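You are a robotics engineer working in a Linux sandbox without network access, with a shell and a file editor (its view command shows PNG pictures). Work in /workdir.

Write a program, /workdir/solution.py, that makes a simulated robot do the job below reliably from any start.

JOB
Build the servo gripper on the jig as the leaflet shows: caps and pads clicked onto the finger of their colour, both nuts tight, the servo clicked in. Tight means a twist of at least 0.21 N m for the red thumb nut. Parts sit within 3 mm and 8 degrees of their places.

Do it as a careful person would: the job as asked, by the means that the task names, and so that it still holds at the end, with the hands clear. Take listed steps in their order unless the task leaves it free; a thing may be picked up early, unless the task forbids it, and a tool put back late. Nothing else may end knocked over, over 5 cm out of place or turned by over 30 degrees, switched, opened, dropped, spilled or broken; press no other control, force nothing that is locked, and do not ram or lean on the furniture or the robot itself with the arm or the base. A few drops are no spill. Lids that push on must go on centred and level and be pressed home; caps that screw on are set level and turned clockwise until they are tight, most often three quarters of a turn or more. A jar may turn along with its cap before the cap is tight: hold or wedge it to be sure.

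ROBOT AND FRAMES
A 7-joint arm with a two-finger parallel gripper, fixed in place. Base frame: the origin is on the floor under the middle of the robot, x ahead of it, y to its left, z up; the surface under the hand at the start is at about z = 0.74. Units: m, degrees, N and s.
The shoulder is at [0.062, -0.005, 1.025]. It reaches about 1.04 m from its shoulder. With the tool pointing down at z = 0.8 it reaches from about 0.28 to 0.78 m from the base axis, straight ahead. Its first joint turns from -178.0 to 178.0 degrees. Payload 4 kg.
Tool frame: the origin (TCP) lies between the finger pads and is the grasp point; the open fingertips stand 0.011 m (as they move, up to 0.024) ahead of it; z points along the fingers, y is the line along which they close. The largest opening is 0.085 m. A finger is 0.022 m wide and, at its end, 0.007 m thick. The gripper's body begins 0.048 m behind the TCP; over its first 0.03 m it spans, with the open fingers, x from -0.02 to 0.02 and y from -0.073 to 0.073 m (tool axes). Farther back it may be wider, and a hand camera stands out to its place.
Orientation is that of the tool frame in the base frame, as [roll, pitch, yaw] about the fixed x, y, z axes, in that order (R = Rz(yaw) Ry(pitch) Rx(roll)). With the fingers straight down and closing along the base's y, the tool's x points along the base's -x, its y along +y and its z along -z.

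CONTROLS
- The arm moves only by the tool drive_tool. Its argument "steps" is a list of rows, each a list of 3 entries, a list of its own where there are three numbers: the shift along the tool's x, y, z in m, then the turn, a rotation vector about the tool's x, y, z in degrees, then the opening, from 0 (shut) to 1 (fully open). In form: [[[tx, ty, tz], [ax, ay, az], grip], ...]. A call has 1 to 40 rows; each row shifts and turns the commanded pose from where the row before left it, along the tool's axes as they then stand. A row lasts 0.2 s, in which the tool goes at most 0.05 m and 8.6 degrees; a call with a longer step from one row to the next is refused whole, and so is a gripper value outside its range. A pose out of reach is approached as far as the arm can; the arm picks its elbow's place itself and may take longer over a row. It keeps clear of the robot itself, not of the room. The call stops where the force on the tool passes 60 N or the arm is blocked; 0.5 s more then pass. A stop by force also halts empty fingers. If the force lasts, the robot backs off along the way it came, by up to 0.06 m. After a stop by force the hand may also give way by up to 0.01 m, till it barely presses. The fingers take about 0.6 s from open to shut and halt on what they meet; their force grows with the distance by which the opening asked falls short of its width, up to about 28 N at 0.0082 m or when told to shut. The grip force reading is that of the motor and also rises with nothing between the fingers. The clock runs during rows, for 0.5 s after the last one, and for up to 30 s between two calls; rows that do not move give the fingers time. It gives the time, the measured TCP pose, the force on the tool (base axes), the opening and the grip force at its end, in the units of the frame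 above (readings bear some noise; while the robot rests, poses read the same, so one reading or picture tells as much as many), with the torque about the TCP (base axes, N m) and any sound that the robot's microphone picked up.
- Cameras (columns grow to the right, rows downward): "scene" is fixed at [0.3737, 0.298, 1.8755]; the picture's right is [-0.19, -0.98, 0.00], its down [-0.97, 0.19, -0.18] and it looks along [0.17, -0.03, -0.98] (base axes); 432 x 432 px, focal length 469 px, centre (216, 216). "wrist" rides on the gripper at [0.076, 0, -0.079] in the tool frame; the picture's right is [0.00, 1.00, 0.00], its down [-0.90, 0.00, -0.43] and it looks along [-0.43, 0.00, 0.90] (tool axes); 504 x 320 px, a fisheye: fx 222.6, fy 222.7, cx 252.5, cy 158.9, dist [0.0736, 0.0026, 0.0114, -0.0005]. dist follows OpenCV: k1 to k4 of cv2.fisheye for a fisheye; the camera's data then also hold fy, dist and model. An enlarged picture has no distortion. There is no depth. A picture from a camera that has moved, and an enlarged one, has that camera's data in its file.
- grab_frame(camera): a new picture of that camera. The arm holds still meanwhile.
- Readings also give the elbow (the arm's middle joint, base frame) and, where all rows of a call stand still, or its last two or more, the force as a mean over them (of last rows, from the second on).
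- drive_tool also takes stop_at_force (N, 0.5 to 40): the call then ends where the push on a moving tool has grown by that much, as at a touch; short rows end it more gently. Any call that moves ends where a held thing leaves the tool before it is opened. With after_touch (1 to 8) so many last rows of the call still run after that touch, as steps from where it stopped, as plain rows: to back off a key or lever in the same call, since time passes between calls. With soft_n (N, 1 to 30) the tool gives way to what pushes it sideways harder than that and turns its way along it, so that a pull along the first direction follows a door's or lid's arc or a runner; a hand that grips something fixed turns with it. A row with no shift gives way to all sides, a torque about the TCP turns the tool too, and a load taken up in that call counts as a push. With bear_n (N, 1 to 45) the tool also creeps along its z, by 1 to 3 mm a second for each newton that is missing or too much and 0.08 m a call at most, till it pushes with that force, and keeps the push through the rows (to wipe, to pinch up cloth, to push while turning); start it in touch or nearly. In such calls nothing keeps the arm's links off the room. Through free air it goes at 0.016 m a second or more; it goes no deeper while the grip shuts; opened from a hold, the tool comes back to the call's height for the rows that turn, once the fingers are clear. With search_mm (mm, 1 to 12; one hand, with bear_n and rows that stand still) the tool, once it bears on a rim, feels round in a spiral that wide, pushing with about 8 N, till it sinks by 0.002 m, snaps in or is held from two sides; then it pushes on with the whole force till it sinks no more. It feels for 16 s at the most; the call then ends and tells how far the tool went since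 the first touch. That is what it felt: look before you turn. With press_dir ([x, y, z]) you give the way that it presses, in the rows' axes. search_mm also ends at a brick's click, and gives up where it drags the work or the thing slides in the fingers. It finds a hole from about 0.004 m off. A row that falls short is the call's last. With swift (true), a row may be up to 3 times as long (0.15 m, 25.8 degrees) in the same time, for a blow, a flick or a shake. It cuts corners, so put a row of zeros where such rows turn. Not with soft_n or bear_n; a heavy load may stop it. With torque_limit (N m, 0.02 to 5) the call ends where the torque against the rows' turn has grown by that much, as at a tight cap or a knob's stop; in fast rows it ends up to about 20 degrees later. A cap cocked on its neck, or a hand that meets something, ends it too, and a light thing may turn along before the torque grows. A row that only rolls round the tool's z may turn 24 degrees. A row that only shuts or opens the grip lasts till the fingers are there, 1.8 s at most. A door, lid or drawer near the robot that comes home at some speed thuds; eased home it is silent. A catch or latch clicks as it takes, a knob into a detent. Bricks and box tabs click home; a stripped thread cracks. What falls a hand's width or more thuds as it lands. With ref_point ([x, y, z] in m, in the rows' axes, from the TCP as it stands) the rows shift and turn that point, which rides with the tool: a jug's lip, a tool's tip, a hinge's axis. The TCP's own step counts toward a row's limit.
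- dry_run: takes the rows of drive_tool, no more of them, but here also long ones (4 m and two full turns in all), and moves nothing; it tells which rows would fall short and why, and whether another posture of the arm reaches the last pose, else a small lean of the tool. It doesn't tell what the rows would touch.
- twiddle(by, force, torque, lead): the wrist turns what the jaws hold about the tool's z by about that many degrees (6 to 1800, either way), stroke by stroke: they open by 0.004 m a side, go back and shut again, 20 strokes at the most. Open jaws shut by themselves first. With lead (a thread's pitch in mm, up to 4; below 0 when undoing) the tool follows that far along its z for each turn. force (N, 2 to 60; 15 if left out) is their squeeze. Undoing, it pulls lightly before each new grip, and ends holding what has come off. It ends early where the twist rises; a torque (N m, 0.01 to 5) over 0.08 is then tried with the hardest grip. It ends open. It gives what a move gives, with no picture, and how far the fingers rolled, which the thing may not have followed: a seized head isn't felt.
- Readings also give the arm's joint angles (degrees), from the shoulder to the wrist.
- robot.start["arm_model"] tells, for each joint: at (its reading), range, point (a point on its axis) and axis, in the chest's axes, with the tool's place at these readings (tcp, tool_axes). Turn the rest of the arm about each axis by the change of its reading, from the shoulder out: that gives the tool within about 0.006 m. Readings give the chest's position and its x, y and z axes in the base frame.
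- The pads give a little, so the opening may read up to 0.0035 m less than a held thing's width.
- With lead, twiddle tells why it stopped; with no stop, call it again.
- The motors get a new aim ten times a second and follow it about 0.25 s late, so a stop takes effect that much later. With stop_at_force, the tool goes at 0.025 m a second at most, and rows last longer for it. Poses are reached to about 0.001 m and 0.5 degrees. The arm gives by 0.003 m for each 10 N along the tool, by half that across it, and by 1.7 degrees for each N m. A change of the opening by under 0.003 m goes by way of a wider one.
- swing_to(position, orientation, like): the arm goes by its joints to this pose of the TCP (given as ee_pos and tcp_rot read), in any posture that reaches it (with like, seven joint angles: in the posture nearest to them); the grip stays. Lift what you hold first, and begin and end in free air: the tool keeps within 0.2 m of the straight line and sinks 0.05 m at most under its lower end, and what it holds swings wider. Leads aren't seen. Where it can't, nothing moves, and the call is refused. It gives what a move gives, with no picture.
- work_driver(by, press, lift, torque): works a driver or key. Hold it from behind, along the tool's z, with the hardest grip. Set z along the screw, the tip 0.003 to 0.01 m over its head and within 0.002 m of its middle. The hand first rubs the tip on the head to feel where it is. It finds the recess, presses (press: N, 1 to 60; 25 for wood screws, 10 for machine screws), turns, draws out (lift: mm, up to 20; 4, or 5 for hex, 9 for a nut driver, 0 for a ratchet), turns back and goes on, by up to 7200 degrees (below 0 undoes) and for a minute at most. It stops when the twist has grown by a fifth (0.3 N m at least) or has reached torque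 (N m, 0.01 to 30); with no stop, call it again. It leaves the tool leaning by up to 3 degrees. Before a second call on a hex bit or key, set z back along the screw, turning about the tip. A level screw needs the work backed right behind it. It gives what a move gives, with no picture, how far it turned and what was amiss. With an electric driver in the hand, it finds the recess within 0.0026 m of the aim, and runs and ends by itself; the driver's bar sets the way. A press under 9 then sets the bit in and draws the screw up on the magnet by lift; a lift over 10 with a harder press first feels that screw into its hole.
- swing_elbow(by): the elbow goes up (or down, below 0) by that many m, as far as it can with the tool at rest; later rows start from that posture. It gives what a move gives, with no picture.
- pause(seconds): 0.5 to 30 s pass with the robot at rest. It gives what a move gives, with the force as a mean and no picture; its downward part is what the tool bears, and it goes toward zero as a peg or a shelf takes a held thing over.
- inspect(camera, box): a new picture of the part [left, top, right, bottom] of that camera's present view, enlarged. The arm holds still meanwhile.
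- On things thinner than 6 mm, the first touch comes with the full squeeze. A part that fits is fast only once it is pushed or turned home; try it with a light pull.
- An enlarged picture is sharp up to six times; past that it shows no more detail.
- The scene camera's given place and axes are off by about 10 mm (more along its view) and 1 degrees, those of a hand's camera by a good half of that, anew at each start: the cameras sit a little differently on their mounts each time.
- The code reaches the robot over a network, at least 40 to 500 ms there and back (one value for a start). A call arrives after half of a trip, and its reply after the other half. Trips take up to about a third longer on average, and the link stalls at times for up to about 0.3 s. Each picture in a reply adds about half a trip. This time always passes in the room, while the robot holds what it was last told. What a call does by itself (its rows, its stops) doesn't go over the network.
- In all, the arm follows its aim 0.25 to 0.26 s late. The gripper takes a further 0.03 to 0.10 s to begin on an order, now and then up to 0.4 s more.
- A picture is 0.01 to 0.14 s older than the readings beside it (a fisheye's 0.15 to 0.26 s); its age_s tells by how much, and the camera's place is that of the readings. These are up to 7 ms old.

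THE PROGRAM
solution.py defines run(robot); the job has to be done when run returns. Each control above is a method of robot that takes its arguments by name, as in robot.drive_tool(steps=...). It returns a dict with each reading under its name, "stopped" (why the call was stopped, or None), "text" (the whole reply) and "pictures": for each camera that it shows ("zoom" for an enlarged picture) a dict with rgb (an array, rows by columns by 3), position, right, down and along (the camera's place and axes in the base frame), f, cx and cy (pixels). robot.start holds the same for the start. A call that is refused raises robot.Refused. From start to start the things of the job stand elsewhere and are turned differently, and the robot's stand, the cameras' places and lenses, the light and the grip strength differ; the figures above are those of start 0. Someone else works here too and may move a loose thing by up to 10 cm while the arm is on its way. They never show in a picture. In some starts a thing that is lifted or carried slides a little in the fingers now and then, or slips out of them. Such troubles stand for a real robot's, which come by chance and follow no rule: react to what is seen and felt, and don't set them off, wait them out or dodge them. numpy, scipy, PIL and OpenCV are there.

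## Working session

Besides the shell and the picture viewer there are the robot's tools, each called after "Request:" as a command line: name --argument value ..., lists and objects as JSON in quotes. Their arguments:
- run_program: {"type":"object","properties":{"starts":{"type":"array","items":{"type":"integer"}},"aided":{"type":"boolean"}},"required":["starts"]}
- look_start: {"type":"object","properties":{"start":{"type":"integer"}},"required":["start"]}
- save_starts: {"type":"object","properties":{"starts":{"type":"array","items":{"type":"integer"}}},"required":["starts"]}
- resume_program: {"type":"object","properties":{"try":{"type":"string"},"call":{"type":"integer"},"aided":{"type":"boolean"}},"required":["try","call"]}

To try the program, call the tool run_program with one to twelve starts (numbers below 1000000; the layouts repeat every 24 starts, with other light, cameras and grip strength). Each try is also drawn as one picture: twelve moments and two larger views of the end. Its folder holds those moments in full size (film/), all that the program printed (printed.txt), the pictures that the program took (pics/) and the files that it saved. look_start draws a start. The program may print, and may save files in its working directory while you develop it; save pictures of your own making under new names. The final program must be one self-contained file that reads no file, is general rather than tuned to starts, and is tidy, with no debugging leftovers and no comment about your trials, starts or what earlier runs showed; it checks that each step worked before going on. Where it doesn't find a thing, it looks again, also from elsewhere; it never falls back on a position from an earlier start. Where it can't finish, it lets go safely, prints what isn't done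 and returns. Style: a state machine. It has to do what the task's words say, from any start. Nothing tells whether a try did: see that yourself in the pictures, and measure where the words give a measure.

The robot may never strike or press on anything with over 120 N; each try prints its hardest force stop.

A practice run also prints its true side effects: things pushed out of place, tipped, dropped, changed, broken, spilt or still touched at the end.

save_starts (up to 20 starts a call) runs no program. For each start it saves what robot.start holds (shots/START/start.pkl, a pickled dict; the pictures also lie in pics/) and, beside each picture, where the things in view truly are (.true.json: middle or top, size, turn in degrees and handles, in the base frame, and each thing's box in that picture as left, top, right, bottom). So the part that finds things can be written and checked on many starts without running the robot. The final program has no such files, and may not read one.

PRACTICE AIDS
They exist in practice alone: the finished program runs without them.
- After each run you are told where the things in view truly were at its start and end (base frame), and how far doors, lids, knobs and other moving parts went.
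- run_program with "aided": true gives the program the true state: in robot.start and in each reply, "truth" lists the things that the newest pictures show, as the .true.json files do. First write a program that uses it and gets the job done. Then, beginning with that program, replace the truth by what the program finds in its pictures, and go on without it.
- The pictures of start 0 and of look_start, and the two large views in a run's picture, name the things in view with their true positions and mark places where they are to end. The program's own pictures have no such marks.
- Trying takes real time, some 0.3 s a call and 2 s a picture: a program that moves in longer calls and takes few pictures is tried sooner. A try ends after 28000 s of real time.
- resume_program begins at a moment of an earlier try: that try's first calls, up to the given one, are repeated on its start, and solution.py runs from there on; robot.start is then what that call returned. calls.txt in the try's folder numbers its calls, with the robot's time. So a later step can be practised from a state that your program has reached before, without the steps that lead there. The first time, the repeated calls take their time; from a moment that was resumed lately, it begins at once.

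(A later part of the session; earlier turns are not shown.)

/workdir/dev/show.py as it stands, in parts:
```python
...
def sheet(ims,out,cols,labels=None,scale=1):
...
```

```bash
cd /workdir; cat $(ls -d runs/* | tail -1)/printed.txt | head -5
```

```text
search True [  4.8  -2.9   9.1 114.2   0.7  48.6  -0.4] 5.7 clock: 8.8
guess [933.66479806 168.15002184 748.        ] -8.0 10.902067789719993 889.7226117108073
over out of reach [  8.6  67.4   6.6   2.5  -6.2 103.8  -2. ] 14.8 clock: 15.2
guess [613.66479806 163.15002184 748.        ] -88.00000000000003 16.43062377296207 577.2374856289874
over None [18.3 37.8  3.9 67.8 -2.5 74.4  2. ] 20.8 clock: 19.8
```

```bash
cd /workdir && ls -la . src dev runs shots && cat build.sh && cat src/a_base.py src/b_parts.py src/c_arm.py
```

```text
.:
total 72
drwxr-xr-x  9 agent agent  4096 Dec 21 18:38 .
drwxr-xr-x 22 root  root   4096 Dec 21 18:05 ..
-rwxr-xr-x  1 agent agent   185 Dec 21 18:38 build.sh
drwxr-xr-x  3 agent agent  4096 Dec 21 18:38 dev
-rw-r--r--  1 agent agent   706 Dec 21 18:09 mont.py
drwxr-xr-x  2 agent agent  4096 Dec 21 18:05 pics
drwxr-xr-x  8 agent agent  4096 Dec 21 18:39 runs
drwxr-xr-x 14 agent agent  4096 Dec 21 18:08 shots
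-rw-r--r--  1 agent agent 28594 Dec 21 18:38 solution.py
drwxr-xr-x  2 agent agent  4096 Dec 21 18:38 src
drwxr-xr-x  3 agent agent  4096 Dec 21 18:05 start0
drwxr-xr-x  2 agent agent  4096 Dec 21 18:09 tmp

dev:
total 76
drwxr-xr-x 3 agent agent 4096 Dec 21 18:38 .
drwxr-xr-x 9 agent agent 4096 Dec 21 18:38 ..
drwxr-xr-x 2 agent agent 4096 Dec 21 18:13 __pycache__
-rw-r--r-- 1 agent agent  519 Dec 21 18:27 bun_00.pkl
-rw-r--r-- 1 agent agent  519 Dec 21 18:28 bun_01.pkl
-rw-r--r-- 1 agent agent  547 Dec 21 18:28 bun_11.pkl
-rw-r--r-- 1 agent agent 2509 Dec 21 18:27 bundle.py
-rw-r--r-- 1 agent agent  388 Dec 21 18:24 cal0_-0.5.pkl
-rw-r--r-- 1 agent agent  388 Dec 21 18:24 cal0_0.0.pkl
-rw-r--r-- 1 agent agent 2661 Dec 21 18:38 collect.py
-rw-r--r-- 1 agent agent 3133 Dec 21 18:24 fitjig.py
-rw-r--r-- 1 agent agent 1790 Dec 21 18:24 geo.py
-rw-r--r-- 1 agent agent 4994 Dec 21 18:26 ringfit.py
-rw-r--r-- 1 agent agent  847 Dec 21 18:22 show.py
-rw-r--r-- 1 agent agent 2265 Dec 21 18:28 t1.py
-rw-r--r-- 1 agent agent 1981 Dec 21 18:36 t2.py
-rw-r--r-- 1 agent agent 4566 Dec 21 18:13 xlib.py

runs:
total 32
drwxr-xr-x 8 agent agent 4096 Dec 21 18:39 .
drwxr-xr-x 9 agent agent 4096 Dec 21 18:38 ..
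drwxr-xr-x 4 agent agent 4096 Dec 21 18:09 002_start0
drwxr-xr-x 4 agent agent 4096 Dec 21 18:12 003_start0
drwxr-xr-x 4 agent agent 4096 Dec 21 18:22 004_start0
drwxr-xr-x 4 agent agent 4096 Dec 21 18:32 005_start0
drwxr-xr-x 4 agent agent 4096 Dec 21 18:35 006_start0
drwxr-xr-x 4 agent agent 4096 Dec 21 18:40 007_start0

shots:
total 56
drwxr-xr-x 14 agent agent 4096 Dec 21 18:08 .
drwxr-xr-x  9 agent agent 4096 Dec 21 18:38 ..
drwxr-xr-x  3 agent agent 4096 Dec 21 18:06 0
drwxr-xr-x  3 agent agent 4096 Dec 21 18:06 1
drwxr-xr-x  3 agent agent 4096 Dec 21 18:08 10
drwxr-xr-x  3 agent agent 4096 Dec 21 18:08 11
drwxr-xr-x  3 agent agent 4096 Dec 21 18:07 2
drwxr-xr-x  3 agent agent 4096 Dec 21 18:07 3
drwxr-xr-x  3 agent agent 4096 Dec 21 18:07 4
drwxr-xr-x  3 agent agent 4096 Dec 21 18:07 5
drwxr-xr-x  3 agent agent 4096 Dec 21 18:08 6
drwxr-xr-x  3 agent agent 4096 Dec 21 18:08 7
drwxr-xr-x  3 agent agent 4096 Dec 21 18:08 8
drwxr-xr-x  3 agent agent 4096 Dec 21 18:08 9

src:
total 44
drwxr-xr-x 2 agent agent 4096 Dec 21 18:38 .
drwxr-xr-x 9 agent agent 4096 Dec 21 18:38 ..
-rw-r--r-- 1 agent agent 4665 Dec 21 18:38 a_base.py
-rw-r--r-- 1 agent agent  165 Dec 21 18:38 b_parts.py
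-rw-r--r-- 1 agent agent 8160 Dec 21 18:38 c_arm.py
-rw-r--r-- 1 agent agent 7275 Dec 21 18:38 d_cam.py
-rw-r--r-- 1 agent agent 5668 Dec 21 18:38 e_jig.py
#!/bin/bash
# usage: build.sh [extra files appended after the sources]
cd /workdir; cat src/[a-z]_*.py "$@" > solution.py; python3 -c "import ast;ast.parse(open('solution.py').read())"
"""Builds the servo gripper on its jig.

The hand camera finds the jig and is calibrated on the jig's printed outlines. Each part is then
found by its colour and shape, gripped, measured in the fingers, lowered onto its pins under force
control and checked in place. A state machine (class Builder) leads through these steps.

Lengths are in mm and angles in degrees; poses are 4 x 4 matrices. The jig's frame lies on the jig's
top, under the middle of the palm, with x toward the orange finger and y toward the fingertips.
"""
from dataclasses import dataclass, field

import cv2
import numpy as np
from scipy import ndimage
from scipy.optimize import least_squares
from scipy.spatial.transform import Rotation

TABLE_Z = 740.0


# ---------------------------------------------------------------- geometry

def frame(position=(0, 0, 0), rotation=np.eye(3)):
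    pose = np.eye(4)
    pose[:3, :3], pose[:3, 3] = rotation, position
    return pose


def turn(*vector):
    return Rotation.from_rotvec(np.array(vector, float), degrees=True).as_matrix()


def turn_of(rotation):
    return Rotation.from_matrix(rotation[:3, :3]).as_rotvec(degrees=True)


def flat(x, y, z, yaw=0.0):
    return frame((x, y, z), turn(0, 0, yaw))


def nudge(step):
    """The pose of a shift and a rotation vector, given as six numbers."""
    return frame(step[:3], turn(*step[3:6]))


def raised(pose, height):
    return flat(0, 0, height) @ pose


def inverse(pose):
    return frame(-pose[:3, :3].T @ pose[:3, 3], pose[:3, :3].T)


def carry(pose, points):
    return np.asarray(points, float) @ pose[:3, :3].T + pose[:3, 3]


def wrap(angle, period=360.0):
    return (angle + period / 2) % period - period / 2


def heading(vector):
    return np.degrees(np.arctan2(vector[1], vector[0]))


def direction(angle):
    return np.stack([np.cos(np.radians(angle)), np.sin(np.radians(angle))], -1)


def yaw_of(pose):
    return heading(pose[:2, 0])


def tilt_of(pose):
    return np.degrees(np.arccos(np.clip(abs(pose[2, 2]), 0, 1)))


def apart(a, b):
    """The distance between two poses, seen from above."""
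    return np.linalg.norm(a[:2, 3] - b[:2, 3])


def at_height(points, z):
    return np.c_[points, np.full(len(points), float(z))]


def pointing_down(yaw, lean=0.0):
    """Tool axes with the camera toward yaw; a lean tips the fingers that way too."""
    return turn(0, 0, yaw) @ np.diag([1.0, -1.0, -1.0]) @ turn(0, lean, 0)


def tool_yaw(pose):
    return heading(pose[:2, 1]) + 90


def arc(centre, radius, start, end, step=10):
    count = int(np.ceil(abs(end - start) / step)) + 1
    return np.asarray(centre, float) + radius * direction(np.linspace(start, end, count))


def circle(centre, radius):
    return arc(centre, radius, 0, 360)[:-1]


def box(centre, half_x, half_y, radius=0.0):
    corners = [(1, 1), (-1, 1), (-1, -1), (1, -1)]
    if radius == 0:
        return np.array(corners) * (half_x, half_y) + np.asarray(centre, float)
    inner = np.array(corners) * (half_x - radius, half_y - radius) + centre
    return np.vstack([arc(c, radius, 90 * i, 90 * i + 90) for i, c in enumerate(inner)])


def band(spine, radius):
    """The outline, counter-clockwise, of all that lies within radius of a polyline."""
    outline = []
    for line in (np.array(spine, float), np.array(spine, float)[::-1]):
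        sides = [heading(b - a) - 90 for a, b in zip(line, line[1:])]
        for joint, before, after in zip(line[1:], sides, sides[1:]):
            bend = wrap(after - before)
            if bend > 0:
                outline.append(arc(joint, radius, before, before + bend))
            else:
                outline.append([joint + radius / np.cos(np.radians(bend / 2)) * direction(before + bend / 2)])
        outline.append(arc(line[-1], radius, sides[-1], sides[-1] + 180))
    return np.vstack(outline)


def mirrored(outline):
    return (np.asarray(outline, float) * (-1, 1))[::-1]


def along(outline, z, spacing):
    """Evenly spaced points of a counter-clockwise outline and their outward normals, corners left out."""
    loop = np.vstack([outline, outline[:1]])
    length = np.r_[0, np.cumsum(np.linalg.norm(np.diff(loop, axis=0), axis=1))]
    places = np.linspace(0, length[-1], max(8, int(length[-1] / spacing)), endpoint=False) + spacing / 2
    before, points, after = (np.stack([np.interp((places + d) % length[-1], length, loop[:, k]) for k in (0, 1)], 1)
                             for d in (-0.5, 0, 0.5))
    chord = after - before
    span = np.linalg.norm(chord, axis=1)
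    normals = np.c_[chord[:, 1], -chord[:, 0]] / span[:, None]
    return at_height(points, z)[span > 0.985], at_height(normals, 0)[span > 0.985]


JIG_HEIGHT = 8.0
JIG_PLATE = box((0, 30), 105, 135)
FINGER_ORIGIN = np.array([79.3, 22.5])
FINGER_SPINE = np.array([(0, 0), (0, 50), (-34, 98), (-34, 124)], float)

# ---------------------------------------------------------------- the arm

FULL_OPENING = 85.0


class Trouble(Exception):
    """A step can't go on as planned."""


def tip_depth(gap):
    """How far the fingertips stand ahead of the TCP at this opening."""
    return 24.3 - 57 * (1 - np.sqrt(1 - ((gap / 2 - 6) / 57) ** 2))


class Kinematics:
    """The arm's joints, to tell beforehand which poses are in easy reach."""

    def __init__(self, start):
        model = start["arm_model"]
        chest = frame(1000 * np.array(start["chest position"]), np.array(start["chest axes"]).T)
        self.zero = np.array(model["at"])
        self.limits = np.array(model["range"])
        self.points = carry(chest, 1000 * np.array(model["point"]))
        self.axes = np.array(model["axis"]) @ chest[:3, :3].T
        self.axes /= np.linalg.norm(self.axes, axis=1)[:, None]
        self.tool = chest @ frame(1000 * np.array(model["tcp"]), np.array(model["tool_axes"]).T)
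        self.shoulder = np.r_[self.points[0, :2], self.points[1, 2]]
        self.hand_length = np.linalg.norm(self.tool[:3, 3] - self.points[5])
        upper, fore = np.linalg.norm(np.diff(self.points[[1, 3, 5]], axis=0), axis=1)
        self.span = [np.sqrt(upper ** 2 + fore ** 2 + 2 * upper * fore * np.cos(np.radians(bend)))
                     for bend in (self.limits[3, 1] - 8, self.limits[3, 0] + 20)]

    def azimuth(self, position):
        return heading(position[:2] - self.shoulder[:2])

    def radius(self, position):
        return np.linalg.norm(position[:2] - self.shoulder[:2])

    def twist(self, pose):
        """How far the camera's side of the hand is turned from facing outward."""
        return wrap(tool_yaw(pose) - self.azimuth(pose[:3, 3]))

    def in_span(self, pose):
        wrist = pose[:3, 3] - self.hand_length * pose[:3, 2]
        return self.span[0] < np.linalg.norm(wrist - self.shoulder) < self.span[1]

    def forward(self, angles):
        pose, points, axes = np.eye(4), [], []
        turns = Rotation.from_rotvec(self.axes * (angles - self.zero)[:, None], degrees=True).as_matrix()
        for point, axis, rotation in zip(self.points, self.axes, turns):
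            points.append(carry(pose, point))
            axes.append(pose[:3, :3] @ axis)
            pose = pose @ frame(point - rotation @ point, rotation)
        return pose @ self.tool, np.array(points), np.array(axes)

    def posture(self, pose):
        """Joint angles with the elbow up that reach the pose, or None."""
        if not self.in_span(pose):
            return None
        low, high = self.limits[:, 0] + 5, self.limits[:, 1] - 5
        angles = np.clip([self.azimuth(pose[:3, 3]), 45, 0, 70, 0, 60, self.twist(pose)], low, high)
        for _ in range(40):
            reached, points, axes = self.forward(angles)
            error = np.r_[pose[:3, 3] - reached[:3, 3], 300 * np.radians(turn_of(pose @ inverse(reached)))]
            if np.linalg.norm(error) < 1:
                return angles
            jacobian = np.r_[np.cross(axes, reached[:3, 3] - points).T, 300 * axes.T]
            step = np.degrees(jacobian.T @ np.linalg.solve(jacobian @ jacobian.T + 100 * np.eye(6), error))
            angles = np.clip(angles + step * min(1, 20 / np.abs(step).max()), low, high)
        return None


class Arm:
    """Moves the tool to poses of the base frame, keeping track of the pose last commanded."""

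    def __init__(self, robot):
        self.robot = robot
        self.model = Kinematics(robot.start)
        self.opening = FULL_OPENING
        self.note(robot.start)
        self.aim = self.pose.copy()
        self.twist = self.model.twist(self.aim)

    def note(self, reply):
        rotation = Rotation.from_euler("xyz", reply["tcp_rot"], degrees=True).as_matrix()
        self.pose = frame(1000 * np.array(reply["ee_pos"]), rotation)
        self.force = np.array(reply["ft_force"])
        self.gap = 1000 * reply["finger_gap"]
        self.joints = np.array(reply["joint angles"])
        self.text = reply["text"]
        return reply

    def set_aim(self, pose):
        self.aim = pose.copy()
        self.twist += wrap(self.model.twist(pose) - self.twist)

    def call(self, control, **arguments):
        """Runs a control that moves the tool by itself."""
        reply = self.note(getattr(self.robot, control)(**arguments))
        self.set_aim(self.pose)
        return reply

    def rest(self, seconds=0.5):
        self.note(self.robot.pause(seconds=seconds))

    def swing(self, pose):
        """Goes through free air to the pose, in a posture with the elbow up."""
        posture = self.model.posture(pose)
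        if posture is None:
            return False
        angles = Rotation.from_matrix(pose[:3, :3]).as_euler("xyz", degrees=True)
        try:
            reply = self.call("swing_to", position=(pose[:3, 3] / 1000).tolist(), orientation=angles.tolist(),
                              like=posture.tolist())
        except self.robot.Refused:
            return False
        self.twist = self.model.twist(self.pose)
        if reply["stopped"] or np.linalg.norm(self.pose[:3, 3] - pose[:3, 3]) > 3:
            return False
        self.set_aim(pose)
        return True

    def line(self, start, goal, step=40.0, angle=8.0, ease=0):
        """Poses from start to goal; the hand turns the way that keeps its last joint in range."""
        twist = self.twist + wrap(self.model.twist(start) - self.twist)
        end = twist + wrap(self.model.twist(goal) - twist)
        if abs(end) > 195:
            end = wrap(end)
        spin = end - twist + wrap(self.model.azimuth(goal[:3, 3]) - self.model.azimuth(start[:3, 3]))
        bend = turn_of(start[:3, :3].T @ turn(0, 0, -spin) @ goal[:3, :3])
        shift = goal[:3, 3] - start[:3, 3]
        rows = max(np.linalg.norm(shift) / step, np.hypot(spin, 1.2 * np.linalg.norm(bend)) / angle, 1e-3)
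        slowing = 0.5 ** np.arange(1, ease + 1)
        speeds = np.r_[np.ones(int(np.ceil(max(0, rows - slowing.sum())))), slowing]
        return [frame(start[:3, 3] + s * shift, turn(0, 0, s * spin) @ start[:3, :3] @ turn(*s * bend))
                for s in np.cumsum(speeds) / speeds.sum()]

    def follow(self, poses, **options):
        """Runs through the poses, one a row. Returns why the arm stopped, or None."""
        for first in range(0, len(poses), 40):
            part = [self.aim] + poses[first:first + 40]
            steps = [inverse(a) @ b for a, b in zip(part, part[1:])]
            rows = [[(s[:3, 3] / 1000).tolist(), turn_of(s).tolist(), self.opening / FULL_OPENING] for s in steps]
            reply = self.note(self.robot.drive_tool(steps=rows, **options))
            stopped = reply["stopped"] or ("out of reach" if "out of reach" in reply["text"] else None)
            if stopped:
                self.resume(part, "now lies on the row's line" in stopped)
                return stopped
            for pose in part[1:]:
                self.set_aim(pose)
        return None

    def resume(self, poses, on_line):
        """After a stop, works out where the commanded pose has come to lie."""
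        places = np.array([p[:3, 3] for p in poses])
        steps = np.diff(places, axis=0)
        share = ((self.pose[:3, 3] - places[:-1]) * steps).sum(1) / ((steps ** 2).sum(1) + 1e-9)
        nearest = places[:-1] + np.clip(share, 0, 1)[:, None] * steps
        turned = [np.linalg.norm(turn_of(inverse(p) @ self.pose)) for p in poses[1:]]
        row = np.argmin(np.linalg.norm(nearest - self.pose[:3, 3], axis=1) + turned)
        for pose in poses[:row + 1]:
            self.set_aim(pose)
        self.set_aim(frame(nearest[row], poses[row + 1][:3, :3]) if on_line else self.pose)

    def move(self, goal, step=40.0, ease=2, **options):
        return self.follow(self.line(self.aim, goal, step, ease=ease), **options)

    def feel(self, goal, force, step=3.0):
        """Goes slowly toward the goal and stops at a touch."""
        return self.move(goal, step, 0, stop_at_force=force)

    def grip(self, opening):
        self.opening = float(np.clip(opening, 0, FULL_OPENING))
        return self.follow([self.aim])
```

```bash
cd /workdir && cat src/d_cam.py src/e_jig.py dev/collect.py dev/show.py mont.py
```

```text
# ---------------------------------------------------------------- the hand camera

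def given_pose(picture):
    axes = np.array([picture["right"], picture["down"], picture["along"]]).T
    return frame(1000 * np.array(picture["position"]), Rotation.from_matrix(axes).as_matrix())


def hand_hulls(gap):
    """Convex point sets, in the tool's frame, that enclose the fingers and the hand's body."""
    tip, half = tip_depth(gap), gap / 2
    pad = [(x, y, z) for x in (-11, 11) for y, z in ((half, tip), (half + 7, tip), (half + 8, tip - 16),
                                                     (half, tip - 38), (half + 20, tip - 38))]
    links = [(x, y, z) for x in (-20, 20) for y, z in ((half, tip - 40), (half + 32, tip - 40),
                                                       (5, -50), (74, -50), (5, -70), (74, -70))]
    body = [(x, y, z) for x in (-38, 38) for y in (-45, 45) for z in (-50, -70)]
    return [np.array(points, float) * (1, side, 1) for points in (pad, links) for side in (1, -1)] + [np.array(body)]


class View:
    """An enlarged picture, with the camera's corrected pose and that of the tool."""

    def __init__(self, picture, camera):
        self.rgb = np.asarray(picture["rgb"], np.float32)
        self.shape = self.rgb.shape[:2]
        self.given = given_pose(picture)
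        self.given_focal = picture["f"]
        self.centre = np.array([picture["cx"], picture["cy"]]) - 0.5
        self.tool = self.given @ inverse(camera.mount)
        self.gap = camera.arm.gap
        self.correct(camera.error)

    def correct(self, error):
        self.pose = self.given @ nudge(error)
        self.eye = self.pose[:3, 3]
        self.focal = self.given_focal * (1 + error[6] / 100)

    def project(self, points):
        local = (np.asarray(points, float) - self.eye) @ self.pose[:3, :3]
        return local[..., :2] / np.maximum(local[..., 2:], 1) * self.focal + self.centre

    def ground(self, pixels, z):
        """Where the rays of these pixels meet the height z."""
        pixels = np.atleast_2d(pixels)
        rays = at_height((pixels - self.centre) / self.focal, 1) @ self.pose[:3, :3].T
        return self.eye + rays * ((z - self.eye[2]) / np.minimum(rays[:, 2], -0.05))[:, None]

    def scale(self, point):
        """Pixels per mm at a point."""
        return self.focal / max(1, (point - self.eye) @ self.pose[:3, 2])

    def holds(self, pixels, margin=0):
        return ((pixels >= margin) & (pixels <= np.array(self.shape[::-1]) - 1 - margin)).all(-1)

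    def sample(self, image, pixels, outside=0):
        pixels = np.asarray(pixels, np.float32)
        return cv2.remap(image, pixels[..., 0], pixels[..., 1], cv2.INTER_LINEAR, borderValue=[outside] * 3)

    def pick(self, mask, pixels):
        """The mask at these pixels; False outside the picture."""
        column, row = np.clip(np.rint(pixels), 0, np.array(self.shape[::-1]) - 1).astype(int).T
        return mask[row, column] & self.holds(pixels)

    def paint(self, hulls, grow=0):
        """The mask of some convex point sets."""
        mask = np.zeros(self.shape, np.uint8)
        for points in hulls:
            pixels = np.clip(np.rint(self.project(points)), -20000, 20000).astype(np.int32)
            cv2.fillConvexPoly(mask, cv2.convexHull(pixels), 1)
        return grown(mask, grow)

    def hand(self, grow=0):
        return self.paint([carry(self.tool, hull) for hull in hand_hulls(self.gap)], grow)

    def profiles(self, image, points, normals, reach):
        """Image values across the edges through the points, every half pixel up to reach on either side."""
        pixels = self.project(points)
        ways = self.project(points + 0.1 * normals[:, 1]) - pixels
        ways /= np.linalg.norm(ways, axis=1)[:, None] + 1e-9
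        across = np.c_[ways[:, 1], -ways[:, 0]]
        across *= np.where(((self.project(points + 0.1 * normals[:, 0]) - pixels) * across).sum(1) < 0, -1, 1)[:, None]
        offsets = np.arange(-round(2 * reach), round(2 * reach) + 1) / 2
        grid = pixels[:, None] + offsets[:, None] * across[:, None]
        values = sum(self.sample(image, grid + side * ways[:, None]) for side in (-1, 0, 1)) / 3
        return pixels, across, offsets, values, self.holds(grid, 1).all(1)


def grown(mask, pixels):
    size = 2 * int(round(abs(pixels))) + 1
    kernel = cv2.getStructuringElement(cv2.MORPH_ELLIPSE, (size, size))
    return (cv2.dilate if pixels > 0 else cv2.erode)(mask.astype(np.uint8), kernel) > 0


def peaks(strength, offsets, weights=1.0):
    """For each profile: the offset of its best peak, and that peak's strength (0 if there is none)."""
    middle = strength[:, 1:-1]
    tops = np.where((middle >= strength[:, :-2]) & (middle > strength[:, 2:]), middle, 0)
    best = np.argmax(tops * (weights * np.ones_like(strength))[:, 1:-1], 1)
    rows = np.arange(len(best))
    a, b, c = (strength[rows, best + k] for k in range(3))
    return offsets[best + 1] + np.clip(0.25 * (a - c) / (a - 2 * b + c - 1e-9), -0.5, 0.5), tops[rows, best]


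class Camera:
    """The hand camera. error: its true pose against the given one, and its focal error in per cent."""

    def __init__(self, robot, arm):
        self.robot, self.arm = robot, arm
        self.lens = robot.start["pictures"]["wrist"]
        self.mounts = [inverse(arm.pose) @ given_pose(self.lens)]
        self.mount = self.mounts[0]
        self.error = np.zeros(7)

    def average_mount(self, view):
        self.mounts.append(inverse(self.arm.pose) @ view.given)
        rotation = Rotation.from_matrix([m[:3, :3] for m in self.mounts[1:]]).mean().as_matrix()
        self.mount = frame(np.mean([m[:3, 3] for m in self.mounts[1:]], 0), rotation)

    def enlarge(self, corners):
        reply = self.robot.inspect(camera="wrist", box=[int(c) for c in corners])
        return View(reply["pictures"]["zoom"], self)

    def wide(self, half_width):
        """A picture of what lies clear of the fingers."""
        middle = self.lens["cx"]
        return self.enlarge([middle - half_width, 0, middle + half_width, self.lens["cy"] + 45])

    def look(self, points):
        """A picture that takes in the points."""
        local = carry(inverse(self.arm.pose @ self.mount @ nudge(self.error)), points)
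        radius = np.linalg.norm(local[:, :2], axis=1) + 1e-9
        angle = np.arctan2(radius, local[:, 2])
        bent = angle * (1 + sum(k * angle ** (2 * i + 2) for i, k in enumerate(self.lens["dist"])))
        pixels = local[:, :2] * (self.lens["f"] * bent / radius)[:, None] + (self.lens["cx"], self.lens["cy"])
        size = np.array(self.lens["rgb"].shape[1::-1])
        middle = np.clip((pixels.min(0) + pixels.max(0)) / 2, 40, size - 40)
        half = np.clip(np.abs(pixels - middle).max(0), 40, 190)
        return self.enlarge(np.r_[np.maximum(middle - half, 0), np.minimum(middle + half, size)])

    def pose_to_see(self, point, distance, yaw, lean=0.0, slant=20.0):
        """The tool pose that has the point at a distance from the camera, slant degrees off the tool's axis."""
        rotation = pointing_down(yaw, lean)
        ray = np.array([-np.sin(np.radians(slant)), 0, np.cos(np.radians(slant))])
        return frame(point - rotation @ (distance * ray + self.mount[:3, 3]), rotation)


# ---------------------------------------------------------------- the jig and the camera's calibration

def greenness(rgb):
    level = np.log(rgb + 6)
    return level[..., 1] - (level[..., 0] + level[..., 2]) / 2


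def jig_lines(spacing=5.0):
    finger = band(FINGER_SPINE + FINGER_ORIGIN, 12)
    lines = [along(outline, 0, spacing) for outline in (box((0, 0), 30, 95, 10), finger, mirrored(finger))]
    points, normals = (np.vstack(part) for part in zip(*lines))
    return points, np.stack([normals, np.cross((0, 0, 1), normals)], 1)


def jig_guesses(view):
    """Poses of pale patches that have the jig's size and the green table around them, the best first."""
    cell, size = 5.0, 240
    middle = view.ground(np.array(view.shape) / 2, TABLE_Z)[0, :2]
    places = (np.stack(np.meshgrid(np.arange(size), np.arange(size)), -1) - size / 2) * cell + middle
    pixels = view.project(np.dstack([places, np.full((size, size), TABLE_Z + JIG_HEIGHT)]))
    colours = view.sample(cv2.GaussianBlur(view.rgb, (0, 0), 1), pixels)
    seen = (view.holds(pixels) & (view.sample(view.hand(12).astype(np.float32), pixels) < 0.5)).astype(np.float32)
    green = np.clip(greenness(colours), -0.1, 0.2) * seen
    outline = JIG_PLATE - JIG_PLATE.mean(0)
    scores, yaws = [], np.arange(0, 180, 4)
    for yaw in yaws:
        plate = np.zeros((85, 85), np.uint8)
        cv2.fillConvexPoly(plate, np.rint(outline @ turn(0, 0, yaw)[:2, :2].T / cell + 42).astype(np.int32), 1)
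        means = []
        for zone in (grown(plate, -1) & ~grown(plate, -6), grown(plate, 6) & ~grown(plate, 1), grown(plate, -6)):
            kernel = zone.astype(np.float32) / zone.sum()
            share = cv2.filter2D(seen, -1, kernel, borderType=cv2.BORDER_CONSTANT)
            mean = cv2.filter2D(green, -1, kernel, borderType=cv2.BORDER_CONSTANT) / np.maximum(share, 0.5)
            means.append(np.where(share > 0.5, mean, np.nan))
        scores.append(np.nan_to_num(means[1] - np.maximum(means[0], means[2]), nan=-1))
    best, turned = np.max(scores, 0), yaws[np.argmax(scores, 0)]
    guesses = []
    while best.max() > 0.03 and len(guesses) < 2:
        spot = np.unravel_index(best.argmax(), best.shape)
        guesses.append(flat(*places[spot], TABLE_Z + JIG_HEIGHT, turned[spot]))
        best[np.linalg.norm(places - places[spot], axis=2) < 120] = -1
    return guesses


def line_strength(view):
    level = np.log(view.rgb.min(2) + 10)
    ridge = cv2.morphologyEx(cv2.GaussianBlur(level, (0, 0), 0.7), cv2.MORPH_BLACKHAT, np.ones((7, 7), np.uint8))
    return np.clip(ridge, 0, 0.12) * ~view.hand(8)


def match_jig(view, guess, reach=24, angle=8):
    """The pose near the guess at which the printed outlines match the picture best."""
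    points, _ = jig_lines(8.0)
    strength = cv2.GaussianBlur(line_strength(view).astype(np.float32), (0, 0), 1.2 * view.scale(guess[:3, 3]))
    shifts = np.array([(x, y, 0) for x in range(-reach, reach + 1, 2) for y in range(-reach, reach + 1, 2)])
    best = (-1, guess)
    for yaw in range(-angle, angle + 1):
        pose = guess @ flat(0, 0, 0, yaw)
        scores = np.sqrt(view.sample(strength, view.project(carry(pose, points) + shifts[:, None])) + 1e-4).mean(1)
        if scores.max() > best[0]:
            best = (scores.max(), flat(*shifts[scores.argmax()]) @ pose)
    return best


def find_lines(view, pose, reach):
    """The printed lines near where the pose has them: model points, their pixels and the pixels' normals."""
    points, normals = jig_lines()
    scale = view.scale(pose[:3, 3])
    pixels, across, offsets, values, inside = view.profiles(
        np.log(view.rgb.sum(2) + 30), carry(pose, points), normals @ pose[:3, :3].T, reach * scale + 5)
    width = 2 * max(1.2, 0.6 * scale)
    ridge = ndimage.gaussian_filter1d(values, width, axis=1, order=2, mode="nearest", truncate=6) * width ** 2
    offset, strength = peaks(ridge[:, 8:-8], offsets[8:-8])
    inside &= ~view.pick(view.hand(10), pixels)
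    good = inside & (strength > max(0.004, 0.25 * np.median(strength[inside]) if inside.any() else 0))
    return points[good], (pixels + offset[:, None] * across)[good], across[good], inside.sum()


def line_misses(view, pose, lines):
    points, pixels, across, _ = lines
    return ((view.project(carry(pose, points)) - pixels) * across).sum(1) / view.scale(pose[:3, 3])


def trace_jig(view, guess):
    """Follows the printed lines in one picture, whatever the camera's error. None if they aren't there."""
    pose = match_jig(view, guess)[1]
    for reach in (5, 3, 1.5, 1.5):
        lines = find_lines(view, pose, reach)
        if len(lines[0]) < 60:
            return None
        fit = least_squares(lambda x: np.r_[line_misses(view, pose @ nudge(x), lines), 0.02 * x], np.zeros(6),
                            loss="cauchy", f_scale=reach / 4)
        pose = pose @ nudge(fit.x)
    close = np.abs(line_misses(view, pose, lines)) < 0.5
    return (pose, lines) if close.sum() > 0.7 * lines[3] else None


def calibrate(views, traces, jig):
    """The camera's error and the jig's pose that fit the lines of all views, and the median miss."""
    def misses(x):
        pose = jig @ flat(*x[7:])
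        for view in views:
            view.correct(x[:7])
        lines = [line_misses(view, pose, trace) for view, trace in zip(views, traces)]
        return np.concatenate(lines + [0.03 * x[:3], 0.3 * x[3:6], 1.0 * x[6:7], [0.3 * (pose[2, 3] - jig[2, 3])]])

    fit = least_squares(misses, np.zeros(11), loss="soft_l1", f_scale=0.5)
    fit = least_squares(misses, fit.x, loss="cauchy", f_scale=0.25)
    return fit.x[:7], jig @ flat(*fit.x[7:]), np.median(np.abs(misses(fit.x)))


import pickle,time
def run(robot):
    t0=time.time();log=[]
    ins=robot.inspect
    class R:
        start=robot.start;Refused=robot.Refused
        def __getattr__(s,n): return getattr(robot,n)
        def inspect(s,**k):
            o=ins(**k);log.append(dict(pic=o['pictures']['zoom'],pose=arm.pose,gap=arm.gap,tag=tag));return o
    rb=R();arm=Arm(rb);cam=Camera(rb,arm);M=arm.model;az0=M.azimuth(arm.pose[:3,3]);tag='search'
    def say(s): print(s,arm.joints,round(time.time()-t0,1),arm.text.split('\n')[0])
    jig=None
    for da in (0,-45,45,-90,90):
        az=az0+da;T=frame(np.r_[M.shoulder[:2]+380*direction(az),1040],pointing_down(az,20))
        ok=arm.swing(T) if da==0 else arm.move(T)
        say(f'search {ok}');v=cam.wide(190)
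        for g in jig_guesses(v):
            if g[:2,1]@direction(M.azimuth(g[:3,3]))<0: g=g@flat(0,0,0,180)
            a=M.azimuth(g[:3,3]);print('guess',g[:3,3],yaw_of(g),a,M.radius(g[:3,3]))
            r=arm.move(cam.pose_to_see(g[:3,3],300,a,0,12),ease=3);say(f'over {r}');arm.rest();tag='cal'
            v=cam.look(carry(g,at_height(box((0,0),110,140),0)))
            for gg in (g,g@flat(0,0,0,180)):
                tr=trace_jig(v,gg@flat(0,-30,0))
                if tr: jig=flat(*tr[0][:2,3],748,yaw_of(tr[0]));break
            if jig is not None: break
        if jig is not None: break
    views,traces=[v],[tr[1]];cam.average_mount(v)
    C=carry(jig,(0,30,0));a=M.azimuth(C)
    for tw,lean,d,sl,c,h in ((110,0,260,15,30,125),(0,30,270,20,30,125),(-110,0,260,15,30,125),(-60,0,150,30,60,70),(0,-12,280,20,30,125)):
        T=cam.pose_to_see(carry(jig,(0,c,0)),d,a+tw,lean,sl)
        if M.posture(T) is None: print('no posture',tw,lean);continue
        r=arm.move(T,ease=3);arm.rest();say(f'cal {r}')
        v=cam.look(carry(jig,at_height(box((0,c),min(h,95),h),0)));cam.average_mount(v)
        tr=trace_jig(v,jig);print('  trace',None if tr is None else (len(tr[1][0]),tr[1][3]),v.focal)
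        if tr: views.append(v);traces.append(tr[1])
    cam.error,jig,miss=calibrate(views,traces,jig)
    print('CAL',cam.error.round(2),jig[:3,3].round(2),round(yaw_of(jig),2),round(miss,3),cam.mount[:3,3].round(2))
    tag='survey'
    for x,y in ((0,170),(-290,170),(-290,-50),(270,-50),(270,170)):
        P=carry(jig,(x,y,-8));a=M.azimuth(P)
        for lean in (5,15,25,35,45):
            T=cam.pose_to_see(P,340,a,lean,8)
            if M.posture(T) is not None and M.radius(T[:3,3])<620: break
        r=arm.move(T);say(f'survey {lean} {r}');cam.wide(145)
    pickle.dump(dict(log=log,error=cam.error,mount=cam.mount,jig=jig,start={k:v for k,v in robot.start.items()}),open('log.pkl','wb'))
import pickle,sys,numpy as np
from PIL import Image,ImageDraw
def sheet(ims,out,cols,labels=None,scale=1):
    ims=[Image.fromarray(np.ascontiguousarray(i)) for i in ims]
    if scale!=1: ims=[i.resize((int(i.width*scale),int(i.height*scale)),Image.LANCZOS) for i in ims]
    w=max(i.width for i in ims);h=max(i.height for i in ims);rows=(len(ims)+cols-1)//cols
    M=Image.new('RGB',(w*cols,h*rows));d=ImageDraw.Draw(M)
    for k,i in enumerate(ims):
        M.paste(i,((k%cols)*w,(k//cols)*h))
        if labels: d.text(((k%cols)*w+2,(k//cols)*h+2),str(labels[k]),fill=(255,255,0))
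    M.save(out)
if __name__=='__main__':
    L=pickle.load(open(sys.argv[1],'rb'));tags=sys.argv[4:]
    S=[(i,l) for i,l in enumerate(L) if l['tag'] in tags]
    sheet([l['pic']['rgb'] for i,l in S],sys.argv[2],int(sys.argv[3]),[f"{i} {l['tag']}" for i,l in S])
import sys
from PIL import Image, ImageDraw
def mont(files,out,cols=3,scale=1.0,label=True):
    ims=[Image.open(f).convert('RGB') for f in files]
    ims=[i.resize((int(i.width*scale),int(i.height*scale)),Image.LANCZOS) for i in ims]
    w=max(i.width for i in ims);h=max(i.height for i in ims)
    rows=(len(ims)+cols-1)//cols
    M=Image.new('RGB',(w*cols,h*rows))
    d=ImageDraw.Draw(M)
    for k,i in enumerate(ims):
        M.paste(i,((k%cols)*w,(k//cols)*h))
        if label: d.text(((k%cols)*w+2,(k//cols)*h+2),'/'.join(files[k].split('/')[-3:]).replace('pics/',''),fill=(255,255,0))
    M.save(out)
if __name__=='__main__':
    mont(sys.argv[4:],sys.argv[1],int(sys.argv[2]),float(sys.argv[3]))
```

View /workdir/start0/pics/000_scene.png

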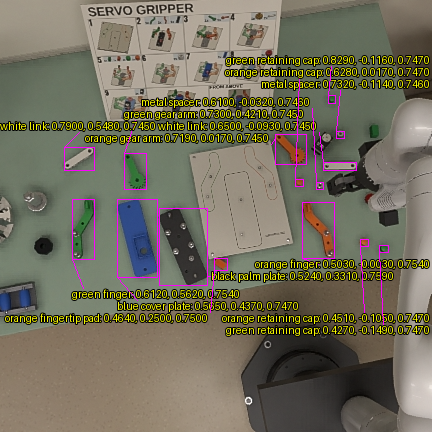

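```bash
cd /workdir && python3 - <<'E'
import pickle,sys
sys.path.insert(0,'dev')
from show import sheet
L=pickle.load(open('runs/007_start0/log.pkl','rb'))
print([ (l['tag'],l['pic']['rgb'].shape,round(l['pic']['f'])) for l in L['log']])
sheet([l['pic']['rgb'] for l in L['log']],'tmp/a.png',4,[f"{i} {l['tag']}" for i,l in enumerate(L['log'])],0.9)
E
ls shots/0 shots/0/pics; cat shots/0/pics/*scene*.true.json | head -c 1500; python3 mont.py tmp/b.png 4 1.0 shots/{0,1,2,3,4,5,6,7,8,9,10,11}/pics/*scene.png
```

```text
[('search', (504, 504, 3), 202), ('cal', (504, 504, 3), 413), ('cal', (504, 504, 3), 456), ('cal', (504, 504, 3), 351), ('cal', (504, 504, 3), 438), ('cal', (504, 504, 3), 429), ('cal', (504, 504, 3), 337), ('survey', (504, 504, 3), 294), ('survey', (504, 504, 3), 294), ('survey', (504, 504, 3), 294), ('survey', (504, 504, 3), 294), ('survey', (504, 504, 3), 294)]
shots/0:
pics
start.pkl

shots/0/pics:
000_scene.json
000_scene.png
000_scene.true.json
000_wrist.json
000_wrist.png
000_wrist.true.json
{"time_s": 0.0, "things": [{"name": "black palm plate", "centre": [0.524, 0.331, 0.759], "size": [0.056, 0.186, 0.038], "yaw": -77.0, "tilt": 0, "foot_top_z": [0.74, 0.778], "box": [159, 208, 207, 285]}, {"name": "orange finger", "centre": [0.503, -0.003, 0.754], "size": [0.054, 0.144, 0.028], "yaw": -93.0, "tilt": 0, "foot_top_z": [0.74, 0.768], "box": [302, 202, 334, 258]}, {"name": "orange gear arm", "centre": [0.719, 0.017, 0.745], "size": [0.09, 0.058, 0.01], "yaw": 7.0, "tilt": 0, "foot_top_z": [0.74, 0.75], "box": [275, 134, 306, 164]}, {"name": "white link", "centre": [0.65, -0.093, 0.745], "size": [0.083, 0.018, 0.01], "yaw": -99.0, "tilt": 0, "foot_top_z": [0.74, 0.75], "box": [323, 162, 356, 170]}, {"name": "green finger", "centre": [0.612, 0.562, 0.754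], "size": [0.054, 0.144, 0.028], "yaw": -94.0, "tilt": 0, "foot_top_z": [0.74, 0.768], "box": [72, 199, 94, 259]}, {"name": "green gear arm", "centre": [0.73, 0.421, 0.745], "size": [0.09, 0.058, 0.01], "yaw": -143.0, "tilt": 0, "foot_top_z": [0.74, 0.75], "box": [124, 153, 146, 189]}, {"name": "white link", "centre": [0.79, 0.548, 0.745], "size": [0.083, 0.018, 0.01], "yaw": 115.0, "tilt": 0, "foot_top_z": [0.74, 0.75], "box": [64, 147, 94, 170]}, {"name": "brass pinion", "centre": [0.535, -0.206, 0.749], "size": [0.028, 0.029, 0.019], "yaw": -95.0, "tilt": 0, "foot_top_z": [0.74, 0.759]}, {"name": "blue cover plate", "centre": [0.565, 0.437, 0.747], "size": [0.056, 0.186, 0.014], "yaw": -85.0, "tilt": 0, "foot_top
```

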